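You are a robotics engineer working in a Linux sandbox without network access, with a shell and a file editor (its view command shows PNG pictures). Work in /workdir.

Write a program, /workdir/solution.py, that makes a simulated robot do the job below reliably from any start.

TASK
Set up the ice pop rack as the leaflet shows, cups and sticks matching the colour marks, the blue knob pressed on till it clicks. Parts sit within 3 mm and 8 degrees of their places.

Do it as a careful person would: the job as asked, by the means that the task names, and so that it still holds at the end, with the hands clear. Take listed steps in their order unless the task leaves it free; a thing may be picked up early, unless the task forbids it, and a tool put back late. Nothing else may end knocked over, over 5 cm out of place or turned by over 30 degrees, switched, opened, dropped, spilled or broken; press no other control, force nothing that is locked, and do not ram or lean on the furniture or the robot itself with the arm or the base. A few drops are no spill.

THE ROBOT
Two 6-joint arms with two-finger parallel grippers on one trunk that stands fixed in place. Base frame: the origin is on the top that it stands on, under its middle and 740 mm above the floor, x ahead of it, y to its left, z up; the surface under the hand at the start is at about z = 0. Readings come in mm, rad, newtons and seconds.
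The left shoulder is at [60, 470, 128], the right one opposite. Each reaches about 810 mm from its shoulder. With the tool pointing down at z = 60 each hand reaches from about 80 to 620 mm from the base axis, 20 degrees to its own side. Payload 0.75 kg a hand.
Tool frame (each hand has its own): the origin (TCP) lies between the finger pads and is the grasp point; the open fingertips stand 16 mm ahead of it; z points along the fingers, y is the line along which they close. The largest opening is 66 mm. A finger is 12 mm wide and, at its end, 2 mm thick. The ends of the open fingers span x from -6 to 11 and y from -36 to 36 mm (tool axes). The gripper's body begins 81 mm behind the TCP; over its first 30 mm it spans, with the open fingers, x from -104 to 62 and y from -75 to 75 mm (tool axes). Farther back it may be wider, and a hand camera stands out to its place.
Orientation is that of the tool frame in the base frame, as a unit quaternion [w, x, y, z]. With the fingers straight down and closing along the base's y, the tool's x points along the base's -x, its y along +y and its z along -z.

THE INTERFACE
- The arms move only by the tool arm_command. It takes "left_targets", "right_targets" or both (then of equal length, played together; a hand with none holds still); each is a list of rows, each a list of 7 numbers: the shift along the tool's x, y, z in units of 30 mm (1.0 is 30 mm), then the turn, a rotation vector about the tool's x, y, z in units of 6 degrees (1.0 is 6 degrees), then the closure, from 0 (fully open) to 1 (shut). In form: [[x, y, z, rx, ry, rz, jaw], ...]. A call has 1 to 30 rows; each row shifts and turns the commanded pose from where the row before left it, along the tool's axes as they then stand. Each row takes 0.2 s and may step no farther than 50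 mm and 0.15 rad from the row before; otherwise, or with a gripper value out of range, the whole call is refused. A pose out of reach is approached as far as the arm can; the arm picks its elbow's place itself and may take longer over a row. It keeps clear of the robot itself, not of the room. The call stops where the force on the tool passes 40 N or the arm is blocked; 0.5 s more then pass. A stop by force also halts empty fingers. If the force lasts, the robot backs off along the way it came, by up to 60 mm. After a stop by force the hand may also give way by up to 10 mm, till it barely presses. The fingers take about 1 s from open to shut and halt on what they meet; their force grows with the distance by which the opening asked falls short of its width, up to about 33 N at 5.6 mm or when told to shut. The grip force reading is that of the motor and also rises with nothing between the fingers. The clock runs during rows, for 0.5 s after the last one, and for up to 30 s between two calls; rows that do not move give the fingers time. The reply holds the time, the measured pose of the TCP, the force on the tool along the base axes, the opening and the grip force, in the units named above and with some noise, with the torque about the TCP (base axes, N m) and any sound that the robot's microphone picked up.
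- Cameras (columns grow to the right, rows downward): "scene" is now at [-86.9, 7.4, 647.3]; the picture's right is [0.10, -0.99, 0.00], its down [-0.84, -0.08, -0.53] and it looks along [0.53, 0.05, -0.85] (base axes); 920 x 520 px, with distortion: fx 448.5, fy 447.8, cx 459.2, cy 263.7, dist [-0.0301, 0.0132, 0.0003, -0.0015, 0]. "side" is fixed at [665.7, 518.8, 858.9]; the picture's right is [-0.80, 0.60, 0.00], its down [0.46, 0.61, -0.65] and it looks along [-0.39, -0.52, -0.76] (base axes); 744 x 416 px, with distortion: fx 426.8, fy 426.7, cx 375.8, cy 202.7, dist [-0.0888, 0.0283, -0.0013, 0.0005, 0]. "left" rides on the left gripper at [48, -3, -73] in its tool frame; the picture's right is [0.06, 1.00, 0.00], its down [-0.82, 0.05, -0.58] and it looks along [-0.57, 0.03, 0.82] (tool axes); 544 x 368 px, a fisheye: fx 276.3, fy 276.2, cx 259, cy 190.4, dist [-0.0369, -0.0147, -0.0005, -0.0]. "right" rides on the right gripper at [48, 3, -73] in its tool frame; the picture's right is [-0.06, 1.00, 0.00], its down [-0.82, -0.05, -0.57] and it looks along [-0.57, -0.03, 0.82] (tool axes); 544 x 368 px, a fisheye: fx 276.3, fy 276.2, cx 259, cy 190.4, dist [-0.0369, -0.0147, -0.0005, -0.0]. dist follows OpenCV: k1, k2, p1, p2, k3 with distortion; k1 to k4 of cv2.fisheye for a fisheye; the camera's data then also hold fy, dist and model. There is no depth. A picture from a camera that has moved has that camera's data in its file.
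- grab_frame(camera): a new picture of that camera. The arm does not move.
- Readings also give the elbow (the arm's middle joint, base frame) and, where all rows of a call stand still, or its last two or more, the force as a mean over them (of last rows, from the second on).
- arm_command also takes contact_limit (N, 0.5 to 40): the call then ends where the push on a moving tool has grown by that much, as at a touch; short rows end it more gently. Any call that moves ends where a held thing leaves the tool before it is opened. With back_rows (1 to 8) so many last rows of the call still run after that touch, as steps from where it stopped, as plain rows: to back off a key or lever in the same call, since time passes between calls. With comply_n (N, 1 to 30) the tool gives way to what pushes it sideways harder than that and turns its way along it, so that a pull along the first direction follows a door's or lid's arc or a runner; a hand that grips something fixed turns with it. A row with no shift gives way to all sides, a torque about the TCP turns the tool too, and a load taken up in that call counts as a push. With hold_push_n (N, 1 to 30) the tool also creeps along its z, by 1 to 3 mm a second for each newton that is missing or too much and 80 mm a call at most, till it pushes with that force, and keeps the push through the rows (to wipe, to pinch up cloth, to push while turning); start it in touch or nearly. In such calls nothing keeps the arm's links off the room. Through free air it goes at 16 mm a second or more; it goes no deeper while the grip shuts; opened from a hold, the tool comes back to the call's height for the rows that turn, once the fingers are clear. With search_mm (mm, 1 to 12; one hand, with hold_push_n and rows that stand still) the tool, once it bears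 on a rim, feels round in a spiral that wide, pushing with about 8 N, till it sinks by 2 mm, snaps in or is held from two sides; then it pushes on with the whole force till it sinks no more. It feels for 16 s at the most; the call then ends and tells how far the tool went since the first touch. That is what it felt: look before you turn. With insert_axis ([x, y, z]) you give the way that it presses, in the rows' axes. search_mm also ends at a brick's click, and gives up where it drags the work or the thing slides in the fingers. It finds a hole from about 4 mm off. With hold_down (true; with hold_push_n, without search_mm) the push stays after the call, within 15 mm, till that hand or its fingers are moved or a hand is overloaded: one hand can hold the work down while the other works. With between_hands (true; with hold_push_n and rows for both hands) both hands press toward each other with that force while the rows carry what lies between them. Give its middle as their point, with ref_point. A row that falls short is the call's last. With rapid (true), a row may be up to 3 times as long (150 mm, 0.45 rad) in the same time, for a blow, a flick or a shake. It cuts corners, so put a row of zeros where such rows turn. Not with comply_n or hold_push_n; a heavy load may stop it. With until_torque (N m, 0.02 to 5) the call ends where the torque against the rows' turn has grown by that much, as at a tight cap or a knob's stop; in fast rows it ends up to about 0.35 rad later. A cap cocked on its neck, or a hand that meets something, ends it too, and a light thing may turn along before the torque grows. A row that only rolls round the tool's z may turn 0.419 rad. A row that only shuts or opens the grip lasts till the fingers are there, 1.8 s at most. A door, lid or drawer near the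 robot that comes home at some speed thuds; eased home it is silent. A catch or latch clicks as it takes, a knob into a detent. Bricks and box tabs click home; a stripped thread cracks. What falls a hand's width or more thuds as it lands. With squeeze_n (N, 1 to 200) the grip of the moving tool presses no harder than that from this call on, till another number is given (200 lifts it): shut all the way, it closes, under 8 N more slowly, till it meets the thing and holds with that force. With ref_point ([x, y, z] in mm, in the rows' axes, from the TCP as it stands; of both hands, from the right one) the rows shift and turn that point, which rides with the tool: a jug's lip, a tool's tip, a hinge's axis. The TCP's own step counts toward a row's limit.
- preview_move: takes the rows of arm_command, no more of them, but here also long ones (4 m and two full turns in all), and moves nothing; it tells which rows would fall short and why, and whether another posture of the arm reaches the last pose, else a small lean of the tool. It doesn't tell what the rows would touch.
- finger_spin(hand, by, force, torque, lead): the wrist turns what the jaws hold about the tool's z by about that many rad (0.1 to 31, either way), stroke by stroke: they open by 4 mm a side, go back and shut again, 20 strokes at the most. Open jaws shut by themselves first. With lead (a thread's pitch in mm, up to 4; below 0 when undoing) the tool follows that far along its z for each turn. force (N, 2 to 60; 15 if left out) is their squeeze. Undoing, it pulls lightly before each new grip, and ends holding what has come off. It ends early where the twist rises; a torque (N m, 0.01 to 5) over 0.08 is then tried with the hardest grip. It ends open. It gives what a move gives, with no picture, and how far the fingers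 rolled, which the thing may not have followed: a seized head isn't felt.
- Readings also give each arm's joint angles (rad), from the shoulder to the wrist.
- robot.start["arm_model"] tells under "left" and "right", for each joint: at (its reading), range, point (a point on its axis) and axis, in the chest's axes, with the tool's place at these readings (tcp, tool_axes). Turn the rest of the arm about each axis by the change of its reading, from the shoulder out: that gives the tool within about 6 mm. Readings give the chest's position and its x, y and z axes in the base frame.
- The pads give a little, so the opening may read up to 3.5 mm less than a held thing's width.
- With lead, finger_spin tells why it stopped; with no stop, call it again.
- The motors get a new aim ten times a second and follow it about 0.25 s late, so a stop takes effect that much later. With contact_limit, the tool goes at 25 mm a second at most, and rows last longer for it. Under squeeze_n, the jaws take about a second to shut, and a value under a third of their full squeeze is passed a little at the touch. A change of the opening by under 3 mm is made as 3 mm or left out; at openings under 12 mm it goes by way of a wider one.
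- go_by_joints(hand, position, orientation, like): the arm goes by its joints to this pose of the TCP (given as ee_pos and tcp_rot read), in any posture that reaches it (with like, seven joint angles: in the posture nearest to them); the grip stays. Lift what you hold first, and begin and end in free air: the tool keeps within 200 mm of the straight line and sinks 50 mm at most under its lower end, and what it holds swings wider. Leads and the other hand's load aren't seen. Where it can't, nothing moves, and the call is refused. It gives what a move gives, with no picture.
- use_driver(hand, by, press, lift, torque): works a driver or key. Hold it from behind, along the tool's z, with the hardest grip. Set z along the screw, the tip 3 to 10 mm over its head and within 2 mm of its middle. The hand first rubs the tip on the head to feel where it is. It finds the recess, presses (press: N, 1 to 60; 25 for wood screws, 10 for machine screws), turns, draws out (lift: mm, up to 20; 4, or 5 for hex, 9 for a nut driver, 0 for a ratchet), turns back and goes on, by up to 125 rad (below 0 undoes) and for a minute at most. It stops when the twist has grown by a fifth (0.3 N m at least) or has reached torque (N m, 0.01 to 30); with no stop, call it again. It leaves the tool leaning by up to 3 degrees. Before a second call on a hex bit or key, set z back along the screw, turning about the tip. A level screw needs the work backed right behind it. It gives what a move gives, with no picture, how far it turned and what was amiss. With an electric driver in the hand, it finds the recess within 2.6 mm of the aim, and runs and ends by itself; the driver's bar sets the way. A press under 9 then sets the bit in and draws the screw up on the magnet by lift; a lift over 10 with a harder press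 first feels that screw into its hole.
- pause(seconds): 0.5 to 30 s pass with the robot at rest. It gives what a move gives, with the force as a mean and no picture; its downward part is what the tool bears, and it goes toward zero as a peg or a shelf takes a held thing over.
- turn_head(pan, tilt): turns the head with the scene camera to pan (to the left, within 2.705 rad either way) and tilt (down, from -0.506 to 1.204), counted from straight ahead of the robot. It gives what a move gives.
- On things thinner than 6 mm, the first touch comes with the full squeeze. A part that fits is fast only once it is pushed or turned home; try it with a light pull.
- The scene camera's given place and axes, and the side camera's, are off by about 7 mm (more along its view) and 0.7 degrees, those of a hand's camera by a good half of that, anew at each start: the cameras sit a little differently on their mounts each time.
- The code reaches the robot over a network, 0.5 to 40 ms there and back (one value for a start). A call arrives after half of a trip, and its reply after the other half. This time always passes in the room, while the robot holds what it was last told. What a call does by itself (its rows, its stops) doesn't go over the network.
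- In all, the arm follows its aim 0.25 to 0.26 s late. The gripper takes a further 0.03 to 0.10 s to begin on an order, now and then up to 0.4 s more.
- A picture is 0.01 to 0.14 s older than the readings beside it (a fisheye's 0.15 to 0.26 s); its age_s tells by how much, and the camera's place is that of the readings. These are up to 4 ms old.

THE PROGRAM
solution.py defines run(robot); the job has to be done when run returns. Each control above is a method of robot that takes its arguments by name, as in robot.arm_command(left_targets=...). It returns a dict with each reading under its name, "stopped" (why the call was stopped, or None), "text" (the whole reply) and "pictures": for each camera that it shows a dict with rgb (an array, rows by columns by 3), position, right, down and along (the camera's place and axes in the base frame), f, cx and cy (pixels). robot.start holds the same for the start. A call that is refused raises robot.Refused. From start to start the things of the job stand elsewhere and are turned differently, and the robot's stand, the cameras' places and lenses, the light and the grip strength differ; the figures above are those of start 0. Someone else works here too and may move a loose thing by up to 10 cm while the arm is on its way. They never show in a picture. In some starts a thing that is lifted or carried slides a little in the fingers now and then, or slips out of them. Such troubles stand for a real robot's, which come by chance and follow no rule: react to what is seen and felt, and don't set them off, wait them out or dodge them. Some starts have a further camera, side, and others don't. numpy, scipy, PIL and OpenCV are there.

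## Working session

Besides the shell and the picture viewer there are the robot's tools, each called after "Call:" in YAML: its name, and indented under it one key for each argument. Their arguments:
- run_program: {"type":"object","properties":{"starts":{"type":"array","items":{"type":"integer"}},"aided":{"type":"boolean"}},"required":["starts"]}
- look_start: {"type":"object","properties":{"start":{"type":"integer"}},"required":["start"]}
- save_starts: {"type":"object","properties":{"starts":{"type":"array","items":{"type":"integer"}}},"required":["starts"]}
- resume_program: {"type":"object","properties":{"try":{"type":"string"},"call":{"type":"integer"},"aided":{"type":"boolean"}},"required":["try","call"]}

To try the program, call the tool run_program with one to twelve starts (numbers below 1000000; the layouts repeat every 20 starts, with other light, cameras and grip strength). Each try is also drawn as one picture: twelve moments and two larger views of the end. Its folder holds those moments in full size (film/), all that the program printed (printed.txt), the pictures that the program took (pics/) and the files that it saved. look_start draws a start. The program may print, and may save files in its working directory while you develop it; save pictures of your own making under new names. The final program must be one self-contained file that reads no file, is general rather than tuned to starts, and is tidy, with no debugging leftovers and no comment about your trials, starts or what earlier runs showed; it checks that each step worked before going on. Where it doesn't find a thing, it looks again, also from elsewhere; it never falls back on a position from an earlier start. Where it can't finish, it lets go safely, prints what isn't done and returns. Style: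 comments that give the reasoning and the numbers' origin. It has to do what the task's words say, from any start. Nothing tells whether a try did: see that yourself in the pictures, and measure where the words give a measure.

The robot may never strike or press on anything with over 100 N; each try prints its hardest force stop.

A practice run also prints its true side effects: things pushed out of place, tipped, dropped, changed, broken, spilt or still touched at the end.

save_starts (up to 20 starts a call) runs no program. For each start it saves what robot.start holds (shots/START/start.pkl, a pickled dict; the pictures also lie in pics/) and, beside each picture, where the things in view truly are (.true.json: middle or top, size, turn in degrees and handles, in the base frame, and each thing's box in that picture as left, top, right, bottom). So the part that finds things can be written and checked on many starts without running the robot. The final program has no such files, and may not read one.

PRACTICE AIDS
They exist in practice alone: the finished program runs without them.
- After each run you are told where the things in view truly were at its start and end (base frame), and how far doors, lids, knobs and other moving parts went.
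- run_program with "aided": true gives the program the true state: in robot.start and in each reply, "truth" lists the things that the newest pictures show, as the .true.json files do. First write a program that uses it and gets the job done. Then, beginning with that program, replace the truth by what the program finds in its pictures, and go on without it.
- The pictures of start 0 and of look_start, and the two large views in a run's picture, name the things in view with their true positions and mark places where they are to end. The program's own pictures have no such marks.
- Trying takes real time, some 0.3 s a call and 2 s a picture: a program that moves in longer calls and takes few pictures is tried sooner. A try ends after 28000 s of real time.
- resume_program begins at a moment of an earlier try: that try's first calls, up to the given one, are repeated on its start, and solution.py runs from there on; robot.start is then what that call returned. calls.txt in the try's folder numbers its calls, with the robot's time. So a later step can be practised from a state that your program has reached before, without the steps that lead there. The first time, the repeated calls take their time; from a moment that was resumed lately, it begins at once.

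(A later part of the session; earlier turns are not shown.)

View /tmp/a.png

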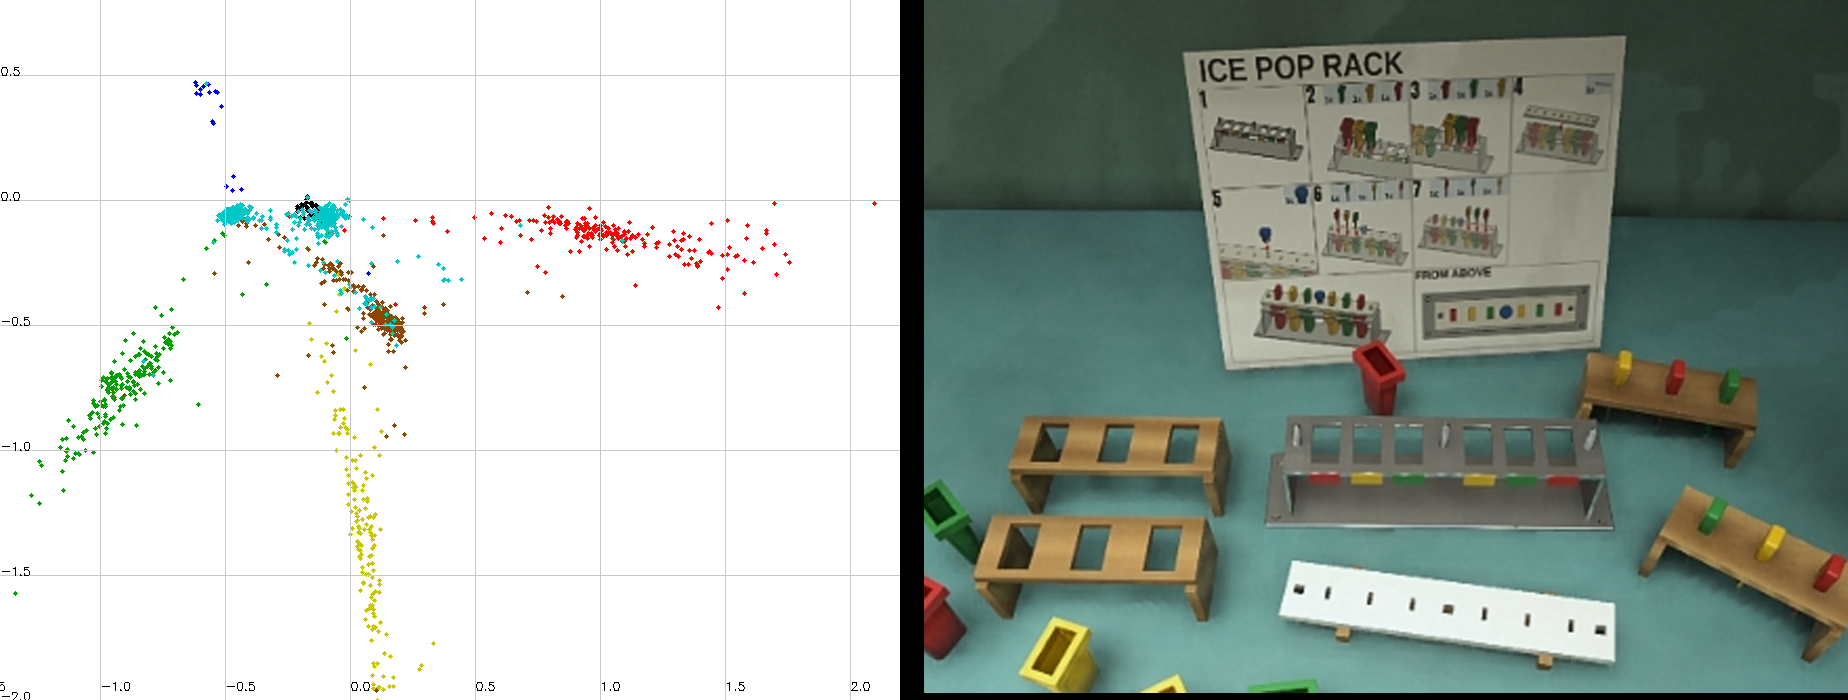

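```bash
cd /workdir; ls; wc -l src/*.py dev/*.py; ls runs* 2>/dev/null | head
```

```text
dev
pics
runs
shots
solution.py
src
start0
   10 src/00_head.py
   78 src/10_geometry.py
   89 src/20_shapes.py
   16 src/25_parts.py
   70 src/30_view.py
   86 src/40_fit.py
   45 dev/basic.py
   40 dev/geo.py
   24 dev/kin0.py
   23 dev/lib.py
   25 dev/m1.py
   29 dev/m10.py
   12 dev/m2.py
   49 dev/m3.py
   23 dev/m4.py
    7 dev/m5.py
   41 dev/m6.py
   48 dev/m7.py
   26 dev/m8.py
    9 dev/m9.py
   17 dev/util.py
  767 total
002_start0
003_start1
004_start15
005_start1
```

```bash
cd /workdir; cat src/00_head.py src/10_geometry.py src/20_shapes.py src/25_parts.py
```

```text
"""Set up the ice pop rack."""
import itertools

import cv2
import numpy as np
from numpy.linalg import norm
from scipy.optimize import least_squares
from scipy.spatial import ConvexHull
from scipy.spatial.transform import Rotation

# ---------------------------------------------------------------- geometry
# Poses are 4 x 4 matrices, lengths mm, angles rad.

DEG = np.pi / 180
UP = np.array([0.0, 0.0, 1.0])


def rot_x(a):
    c, s = np.cos(a), np.sin(a)
    return np.array([[1, 0, 0], [0, c, -s], [0, s, c]])


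def rot_y(a):
    c, s = np.cos(a), np.sin(a)
    return np.array([[c, 0, s], [0, 1, 0], [-s, 0, c]])


def rot_z(a):
    c, s = np.cos(a), np.sin(a)
    return np.array([[c, -s, 0], [s, c, 0], [0, 0, 1]])


def pose(p=(0, 0, 0), R=None):
    T = np.eye(4)
    T[:3, 3] = p
    if R is not None:
        T[:3, :3] = R
    return T


def inv(T):
    return pose(-T[:3, :3].T @ T[:3, 3], T[:3, :3].T)


def apply(T, points):
    return np.asarray(points, float) @ T[:3, :3].T + T[:3, 3]


def shifted(T, by):
    return pose(T[:3, 3] + by, T[:3, :3])


def nudge(d):
    """The pose of a shift d[:3] with a rotation vector d[3:]."""
    return pose(d[:3], cv2.Rodrigues(np.array(d[3:6], float))[0])


def as_nudge(T):
    return np.r_[T[:3, 3], Rotation.from_matrix(T[:3, :3]).as_rotvec()]


def gap(A, B):
    """Distance and angle between two poses."""
    d = as_nudge(inv(A) @ B)
    return norm(d[:3]), norm(d[3:])


def between(A, B, share):
    return A @ nudge(share * as_nudge(inv(A) @ B))


def unit(v):
    v = np.asarray(v, float)
    return v / np.maximum(norm(v, axis=-1, keepdims=True), 1e-12)


def wrap(a, period=2 * np.pi):
    return (a + period / 2) % period - period / 2


def heading(v):
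    return np.arctan2(v[1], v[0])


def tilt(T):
    return np.arccos(np.clip(T[2, 2], -1, 1))


# ---------------------------------------------------------------- shapes

def box(x0, x1, y0, y1, z0, z1):
    return np.array(list(itertools.product((x0, x1), (y0, y1), (z0, z1))), float)


def taper(*levels):
    """Corners of stacked centred rectangles, each given as (z, size along x, size along y)."""
    return np.array([[i * a / 2, j * b / 2, z] for z, a, b in levels for i in (-1, 1) for j in (-1, 1)], float)


def turned(*levels, at=(0, 0), sides=32):
    """Corners of a turned body, each level given as (z, radius)."""
    a = np.arange(sides) * 2 * np.pi / sides
    return np.vstack([np.c_[at[0] + r * np.cos(a), at[1] + r * np.sin(a), np.full(sides, z)] for z, r in levels])


def pierced_plate(width, length, z0, z1, holes):
    """Boxes that make up a plate with a row of holes, each given as (y, size along x, size along y)."""
    boxes, y0 = [], -length / 2
    for y, a, b in sorted(holes):
        boxes += [box(-width / 2, width / 2, y0, y - b / 2, z0, z1),
                  box(-width / 2, -a / 2, y - b / 2, y + b / 2, z0, z1),
                  box(a / 2, width / 2, y - b / 2, y + b / 2, z0, z1)]
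        y0 = y + b / 2
    return boxes + [box(-width / 2, width / 2, y0, length / 2, z0, z1)]


class Shape:
    """A union of convex pieces, with points along its edges to be matched with pictures."""

    def __init__(self, pieces, spacing=4.0):
        self.pieces = pieces
        self.corners = np.vstack(pieces)
        hulls = [ConvexHull(p) for p in pieces]
        planes = [np.unique(h.equations.round(5), axis=0) for h in hulls]
        self.planes = np.vstack(planes)
        self.first = np.cumsum([0] + [len(p) for p in planes[:-1]])
        self.middle = (self.corners.min(0) + self.corners.max(0)) / 2
        self.radius = norm(self.corners - self.middle, axis=1).max()
        rows = []
        for k, hull in enumerate(hulls):
            for f, neighbours in enumerate(hull.neighbors):
                for opposite, g in enumerate(neighbours):
                    n1, n2 = hull.equations[f, :3], hull.equations[g, :3]
                    if f < g and n1 @ n2 < 0.9999:
                        a, b = hull.points[np.delete(hull.simplices[f], opposite)]
                        count = max(1, round(norm(b - a) / spacing))
                        rows += [np.r_[a + (b - a) * (i + 0.5) / count, (b - a) / count, n1, n2, k]
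                                 for i in range(count)]
        rows = np.array(rows)
        # An edge that touches another piece is only a seam of the model.
        others = self.piece_distances(rows[:, :3])
        others[np.arange(len(rows)), rows[:, 12].astype(int)] = np.inf
        rows = rows[others.min(1) > 0.02]
        self.points, self.steps, self.face1, self.face2 = (rows[:, i:i + 3] for i in (0, 3, 6, 9))
        self.piece = rows[:, 12].astype(int)
        self.sharp = (self.face1 * self.face2).sum(1) < 0.5

    def piece_distances(self, points):
        return np.maximum.reduceat(points @ self.planes[:, :3].T + self.planes[:, 3], self.first, axis=1)

    def distance(self, points):
        """A lower bound of each point's distance from the shape; negative inside."""
        return self.piece_distances(points).min(1)

    def ray_entry(self, eye, rays):
        """For each ray and piece, the multiple of the ray at which it enters; inf for a miss."""
        slope = rays @ self.planes[:, :3].T
        slope[np.abs(slope) < 1e-9] = 1e-9
        t = -(self.planes[:, :3] @ eye + self.planes[:, 3]) / slope
        enter = np.maximum.reduceat(np.where(slope < 0, t, 0), self.first, axis=1)
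        leave = np.minimum.reduceat(np.where(slope > 0, t, np.inf), self.first, axis=1)
        return np.where(enter < leave, enter, np.inf)

    def hides(self, eye, points):
        rays = points - eye
        return self.ray_entry(eye, rays).min(1) < 1 - 0.6 / norm(rays, axis=1)

    def edges_seen_from(self, eye):
        """Indices of the edge points that show from there, and which of them lie on an outline."""
        front1 = ((eye - self.points) * self.face1).sum(1) > 0
        front2 = ((eye - self.points) * self.face2).sum(1) > 0
        outline = front1 != front2
        index = np.flatnonzero(outline | (self.sharp & front1))
        index = index[~self.hides(eye, self.points[index] + 0.05 * (self.face1 + self.face2)[index])]
        return index, outline[index]


def finger(side, pad=0.0):
    """One finger in the tool's frame with the jaws shut. The fingers toe in: their tips meet first."""
    return np.array([(x, side * y, z) for z, xs, ys in ((15.4 + pad, (-1.1 - pad, 8.9 + pad), (-pad, 1.4 + pad)),
                                                        (-40.0, (-21.2 - pad, 19.5 + pad), (5.5 - pad, 26.7 + pad)))
                     for x in xs for y in ys])


def finger_root(side):
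    return np.array([(x, side * y, z) for z, xs, ys in ((-38, (-22, 21), (4.5, 28)), (-50, (-27, 33), (5, 33)),
                                                        (-72, (-30, 35), (7, 40))) for x in xs for y in ys])


FINGERS = {s: Shape([finger(s)], 3) for s in (-1, 1)}
FINGER_COVERS = {s: Shape([finger(s, 0.7), finger_root(s)], 50) for s in (-1, 1)}
```

```bash
cd /workdir; cat src/30_view.py src/40_fit.py dev/lib.py dev/util.py dev/basic.py dev/kin0.py
```

```text
# ---------------------------------------------------------------- pictures

class View:
    """One picture, its lens, and the pose of its camera (x right, y down, z ahead)."""

    def __init__(self, picture):
        self.rgb = np.ascontiguousarray(picture["rgb"])
        self.height, self.width = self.rgb.shape[:2]
        self.focal = np.array([picture["f"], picture.get("fy", picture["f"])], float)
        self.centre = np.array([picture["cx"], picture["cy"]], float)
        self.dist = np.array(picture.get("dist", np.zeros(5)), float)
        self.fisheye = picture.get("model") == "fisheye"
        axes = np.column_stack([picture[k] for k in ("right", "down", "along")])
        self.T = pose(picture["position"], Rotation.from_matrix(axes).as_matrix())
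        self.tone = cv2.GaussianBlur(self.rgb.astype(np.float32), (0, 0), 0.6)
        v, u = np.indices((self.height, self.width))
        # A fisheye's picture is black from 285 pixels off its centre on.
        self.clear = np.hypot(u - self.centre[0], v - self.centre[1]) < (278 if self.fisheye else np.inf)

    def lens(self, points):
        """Pixels of points in the camera's frame."""
        x, y, z = np.moveaxis(points, -1, 0)
        k = self.dist
        if self.fisheye:
            r = np.hypot(x, y) + 1e-9
            a = np.minimum(np.arctan2(r, z), 1.5)
            s = a * a
            scale = a * (1 + s * (k[0] + s * (k[1] + s * (k[2] + s * k[3])))) / r
            flat = [x * scale, y * scale]
        else:
            x, y = x / np.maximum(z, 1e-3), y / np.maximum(z, 1e-3)
            s = np.minimum(x * x + y * y, 4)
            scale = 1 + s * (k[0] + s * (k[1] + s * k[4]))
            flat = [x * scale + 2 * k[2] * x * y + k[3] * (s + 2 * x * x),
                    y * scale + 2 * k[3] * x * y + k[2] * (s + 2 * y * y)]
        return np.stack(flat, -1) * self.focal + self.centre

    def pixels(self, points):
        return self.lens(apply(inv(self.T), points))

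    def rays(self, pixels):
        """Unit directions in the base frame."""
        flat = (np.asarray(pixels, float).reshape(-1, 2) - self.centre) / self.focal
        k = self.dist
        if self.fisheye:
            r = a = norm(flat, axis=1) + 1e-9
            for _ in range(8):
                s = a * a
                a = r / (1 + s * (k[0] + s * (k[1] + s * (k[2] + s * k[3]))))
            own = np.c_[flat * (np.sin(a) / r)[:, None], np.cos(a)]
        else:
            own = unit(np.c_[cv2.undistortPoints(flat[:, None], np.eye(3), k)[:, 0], np.ones(len(flat))])
        return own @ self.T[:3, :3].T

    def on_level(self, pixels, z):
        rays = self.rays(pixels)
        return self.T[:3, 3] + rays * ((z - self.T[2, 3]) / np.minimum(rays[:, 2:], -1e-3))

    def shows(self, pixels, margin=2):
        u, v = np.moveaxis(pixels, -1, 0)
        inside = (u > margin) & (v > margin) & (u < self.width - 1 - margin) & (v < self.height - 1 - margin)
        return inside & self.clear[v.round().astype(int) * inside, u.round().astype(int) * inside]


def sample(image, pixels):
    """Bilinear values of an image at an (n, m, 2) array of pixels."""
    pixels = pixels.astype(np.float32)
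    return cv2.remap(image, pixels[..., 0], pixels[..., 1], cv2.INTER_LINEAR, borderMode=cv2.BORDER_REPLICATE)


# ---------------------------------------------------------------- fitting shapes to pictures

class Edges:
    """The edge points of a shape that a picture should show, and the picture's edges near each."""

    def __init__(self, view, shape, seen, covers, reach, paint=None):
        """`seen` and the poses in `covers` are in the camera's frame; `reach` is in pixels.
        With `paint`, a map of the part's colour, outlines count only where that colour ends."""
        self.view = view
        index, outline = shape.edges_seen_from(inv(seen)[:3, 3])
        there = apply(seen, shape.points[index])
        keep = view.shows(view.lens(there), 4) & (there[:, 2] > 5)
        for other, T in covers:
            if keep.any():
                keep[keep] = ~other.hides(inv(T)[:3, 3], apply(inv(T), there[keep]))
        index, outline, there = index[keep], outline[keep], there[keep]
        self.index, self.outline, self.points = index, outline, shape.points[index]
        self.start = view.lens(there)
        run = view.lens(there + shape.steps[index] @ seen[:3, :3].T) - self.start
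        outward = view.lens(there + 0.1 * (shape.face1 + shape.face2)[index] @ seen[:3, :3].T) - self.start
        along = unit(run)
        self.normal = along[:, ::-1] * [1, -1]
        self.normal *= np.where((self.normal * outward).sum(1) < 0, -1, 1)[:, None]
        # An edge's error is alike over a dozen pixels, so that many make one measurement.
        self.worth = np.minimum(norm(run, axis=1) / 12, 1)
        steps = np.arange(-reach - 1, reach + 1.1, 0.5)
        self.peak = self.offset = np.zeros((0, len(steps) - 4))
        if not len(index):
            return
        lines = self.start[:, None] + steps[:, None] * self.normal[:, None]

        def slopes(image):
            profile = sum(sample(image, lines + s * along[:, None]) for s in (-1.5, 0, 1.5)) / 3
            return profile[:, 2:] - profile[:, :-2]

        strength = norm(slopes(view.tone), axis=2)
        before, here, after = strength[:, :-2], strength[:, 1:-1], strength[:, 2:]
        is_peak = (here >= before) & (here > after) & view.shows(lines[:, 2:-2])
        self.offset = steps[2:-2] + is_peak * 0.25 * (after - before) / np.maximum(2 * here - before - after, 1e-6)
        # Grain gives slopes of 1 to 3 grey levels a pixel; an edge counts in full from about 12 on.
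        self.peak = is_peak * here ** 2 / (here ** 2 + 7.0 ** 2)
        if paint is not None:
            share = sample(paint, lines)
            inside, outside = share[:, :-4], share[:, 4:]
            self.peak *= np.where(outline[:, None], np.clip(2 * (inside - outside), 0, 1) + 0.2 * inside,
                                  np.maximum(inside, outside))

    def moved(self, seen):
        return ((self.view.lens(apply(seen, self.points)) - self.start) * self.normal).sum(1)

    def choose(self, seen, spread):
        """For each point the likeliest picture edge, and how well it agrees (0 to 1)."""
        miss = self.offset - self.moved(seen)[:, None]
        belief = self.peak * np.exp(-0.5 * (miss / spread) ** 2)
        best = np.arange(len(miss)), belief.argmax(1)
        return self.offset[best], belief[best]


def fit(sights, start, sigma, reaches=(10, 4), centre=None):
    """Adjust numbers x till the shapes' edges lie on the pictures' edges.

    sights(x) lists (view, shape, pose in the camera's frame, covers, paint). x is held to `centre`
    with the standard deviations `sigma`. Gives x, its covariance and each sight's share of found edges."""
    x = np.array(start, float)
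    centre = x.copy() if centre is None else centre
    sigma = np.array(sigma, float)
    prior = np.linalg.inv(sigma) if sigma.ndim == 2 else np.diag(sigma ** -2.0)
    for reach in reaches:
        sets = [Edges(view, shape, seen, covers, reach, paint) for view, shape, seen, covers, paint in sights(x)]

        def moved(x):
            return np.concatenate([e.moved(s[2]) for e, s in zip(sets, sights(x))])

        now = moved(x)
        J = np.column_stack([(moved(x + d) - now) / 1e-4 for d in 1e-4 * np.eye(len(x))])
        worth = np.concatenate([e.worth for e in sets]) / 0.5 ** 2   # an edge is good to half a pixel
        for spread in np.geomspace(reach / 2, max(reach / 6, 0.8), 5):
            chosen = [e.choose(s[2], spread) for e, s in zip(sets, sights(x))]
            goal, belief = (np.concatenate(c) for c in zip(*chosen))
            weighted = J.T * worth * belief
            information = weighted @ J + prior
            x += np.linalg.solve(information, weighted @ (goal - moved(x)) + prior @ (centre - x))
    shares = [(e.choose(s[2], 1.0)[1].clip(0, 1) @ e.worth) / (e.worth.sum() + 0.3) for e, s in zip(sets, sights(x))]
    return x, np.linalg.inv(information), shares


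import os; os.environ["OPENBLAS_NUM_THREADS"]="1"
import glob as _g
for _f in sorted(_g.glob('/workdir/src/*.py')): exec(compile(open(_f).read(),_f,'exec'))
from util import *
np.set_printoptions(suppress=True,linewidth=200,precision=2)
def overlay(sights,scale=2,flip=True,crop=None):
    v=sights[0][0];im=cv2.resize(v.rgb,None,fx=scale,fy=scale,interpolation=cv2.INTER_CUBIC)
    for k,(v,shape,seen,covers,paint) in enumerate(sights):
        e=Edges(v,shape,seen,covers,3,paint)
        if not len(e.points): continue
        g,b=e.choose(seen,1.0)
        for p,bb in zip(e.start,b):
            cv2.circle(im,tuple(int(round(x)) for x in ((p+.5)*scale-.5)*8),9,(255,0,255) if bb<.3 else (0,0,255),-1,cv2.LINE_AA,3)
    if crop is not None: im=im[int(crop[1]*scale):int(crop[3]*scale),int(crop[0]*scale):int(crop[2]*scale)]
    return im[::-1,::-1] if flip and v.fisheye else im
from basic import q2R
def read_pose(r,h): return pose(r[h+'_ee_pos'],Rotation.from_quat(np.roll(r[h+'_tcp_rot'],-1)).as_matrix())
def start(i): return pickle.load(open(f'/workdir/shots/{i}/start.pkl','rb'))
def truth(i):
    T={}
    for f in glob.glob(f'/workdir/shots/{i}/pics/*.true.json'):
        for t in json.load(open(f))['things']: T[(t['name'],tuple(t['centre']))]=t
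    return list(T.values())
import pickle,cv2,numpy as np,glob,json
def load(run):
    return pickle.load(open(glob.glob(f'/workdir/runs/{run:03d}_*/log.pkl')[0],'rb'))
def shots(log):
    out=[];last=log[0][2]
    for i,(n,k,r,note) in enumerate(log):
        if 'left_ee_pos' in r: last=r
        if n=='grab_frame': out.append((k['camera'],r['pictures'][k['camera']],last,r.get('truth'),i))
    return out
def sheet(ims,cols,path='/tmp/a.png',scale=1,labels=None):
    ims=[cv2.resize(np.ascontiguousarray(i),None,fx=scale,fy=scale,interpolation=cv2.INTER_CUBIC if scale>1 else cv2.INTER_AREA) for i in ims]
    if labels is not None:
        for i,l in zip(ims,labels): cv2.putText(i,str(l),(5,18),0,.6,(255,255,255),2)
    h=max(i.shape[0] for i in ims);w=max(i.shape[1] for i in ims)
    rows=-(-len(ims)//cols);S=np.zeros((rows*h,cols*w,3),np.uint8)
    for k,i in enumerate(ims): S[k//cols*h:k//cols*h+i.shape[0],k%cols*w:k%cols*w+i.shape[1]]=i
    cv2.imwrite(path,S[...,::-1])
import numpy as np, pickle, json
from scipy.spatial.transform import Rotation as Rot
def q2R(q): return Rot.from_quat([q[1],q[2],q[3],q[0]]).as_matrix()
def down(yaw,pitch=0):
    R0=np.array([[-1,0,0],[0,1,0],[0,0,-1.]])
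    return Rot.from_euler('z',yaw,degrees=True).as_matrix()@Rot.from_euler('y',-pitch,degrees=True).as_matrix()@R0
class Log:
    def __init__(s,robot): s._r=robot; s.start=robot.start; s.Refused=robot.Refused; s.log=[]; s.note=None; s._add('start',{},robot.start)
    def _add(s,n,k,r):
        d={a:b for a,b in r.items() if a!='pictures'}
        d['pictures']={c:dict(p) for c,p in r.get('pictures',{}).items()}
        s.log.append((n,k,d,s.note))
    def __getattr__(s,n):
        def f(**k):
            r=getattr(s._r,n)(**k); s._add(n,k,r); return r
        return f
    def save(s): pickle.dump(s.log,open('log.pkl','wb'))
class Arm:
    def __init__(s,robot,h):
        s.r=robot; s.h=h; s.last=robot.start
        s.p=np.array(s.last[h+'_ee_pos']); s.R=q2R(s.last[h+'_tcp_rot']); s.jaw=0; s.quiet=False
    def reach(s,p,R): return np.linalg.norm(np.array(p)-199.7*R[:,2]-[60,470 if s.h=='left' else -470,128])
    def meas(s): return np.array(s.last[s.h+'_ee_pos']),q2R(s.last[s.h+'_tcp_rot'])
    def rows(s,p,R,step=30,hold=0):
        p=np.array(p,float)
        rv=Rot.from_matrix(s.R.T@R).as_rotvec()
        n=int(max(1,np.ceil(np.linalg.norm(p-s.p)/step),np.ceil(np.linalg.norm(rv)/.13)))
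        out=[];Rc=s.R.copy()
        for i in range(n):
            out.append([*(Rc.T@(p-s.p)/n/30),*(np.degrees(rv)/n/6),s.jaw])
            Rc=Rc@Rot.from_rotvec(rv/n).as_matrix()
        return out+[[0]*6+[s.jaw]]*hold
    def go(s,p,R=None,jaw=None,step=30,hold=0,sync=False,**k):
        if sync: s.p,s.R=s.meas()
        if R is None: R=s.R
        if s.reach(p,R)>592: print('skip',p,s.reach(p,R)); return None
        if jaw is not None: s.jaw=jaw
        rows=s.rows(p,R,step,hold)
        s.r.note=(s.h,np.array(p,float),R)
        for i in range(0,len(rows),30):
            s.last=s.r.arm_command(**{s.h+'_targets':[[float(v) for v in r] for r in rows[i:i+30]]},**k)
        s.p=np.array(p,float); s.R=R
        mp,mR=s.meas()
        if not s.quiet or s.last['stopped'] or np.linalg.norm(mp-p)>12: print(s.h,'t',s.last['time_s'],'aim',np.round(p,1),'err',np.round(mp-p,1),'rot',np.round(np.degrees(Rot.from_matrix(mR@R.T).as_rotvec()),2),'F',s.last[s.h+'_contact_force'],'w',s.last[s.h+'_width'],s.last['stopped'])
        return s.last
import numpy as np
from scipy.spatial.transform import Rotation as Rot
def Rz(a): c,s=np.cos(a),np.sin(a); return np.array([[c,-s,0],[s,c,0],[0,0,1.]])
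def Ry(a): c,s=np.cos(a),np.sin(a); return np.array([[c,0,s],[0,1,0],[-s,0,c]])
SG={'left':1,'right':-1}
UP=np.hypot(60,300);OFF=np.arctan2(60,300);FORE=300.;HAND=199.7
def own(h,j):
    s=-SG[h]; return np.array([s*j[0],j[1],j[3],s*j[4],j[5],s*j[6]])
def fk(h,q):
    R=Rz(q[0])@Ry(q[1]); p=np.array([60,470*SG[h],128.])+R@[60,0,300]
    R=R@Ry(q[2]); p=p+R[:,2]*FORE
    R=R@Rz(q[3])@Ry(q[4])@Rz(q[5]); return p+R[:,2]*HAND,R
def ik(h,p,R):
    w=p-HAND*R[:,2]-[60,470*SG[h],128.]
    a=np.arctan2(w[1],w[0]);d=np.linalg.norm(w)
    e=np.arccos(np.clip((d*d-UP*UP-FORE*FORE)/(2*UP*FORE),-1,1))
    s=np.arctan2(np.hypot(w[0],w[1]),w[2])-np.arctan2(FORE*np.sin(e),UP+FORE*np.cos(e))
    M=(Rz(a)@Ry(s+e)).T@R
    return np.array([a,s-OFF,e+OFF,np.arctan2(M[1,2],M[0,2]),np.arccos(M[2,2]),np.arctan2(M[2,1],-M[2,0])])
def jac(h,q):
    p,R=fk(h,q);J=np.zeros((6,6))
    for i in range(6):
        d=q.copy();d[i]+=1e-5;p2,R2=fk(h,d);J[:3,i]=(p2-p)/1e-5/1000;J[3:,i]=Rot.from_matrix(R2@R.T).as_rotvec()/1e-5
    return J
```

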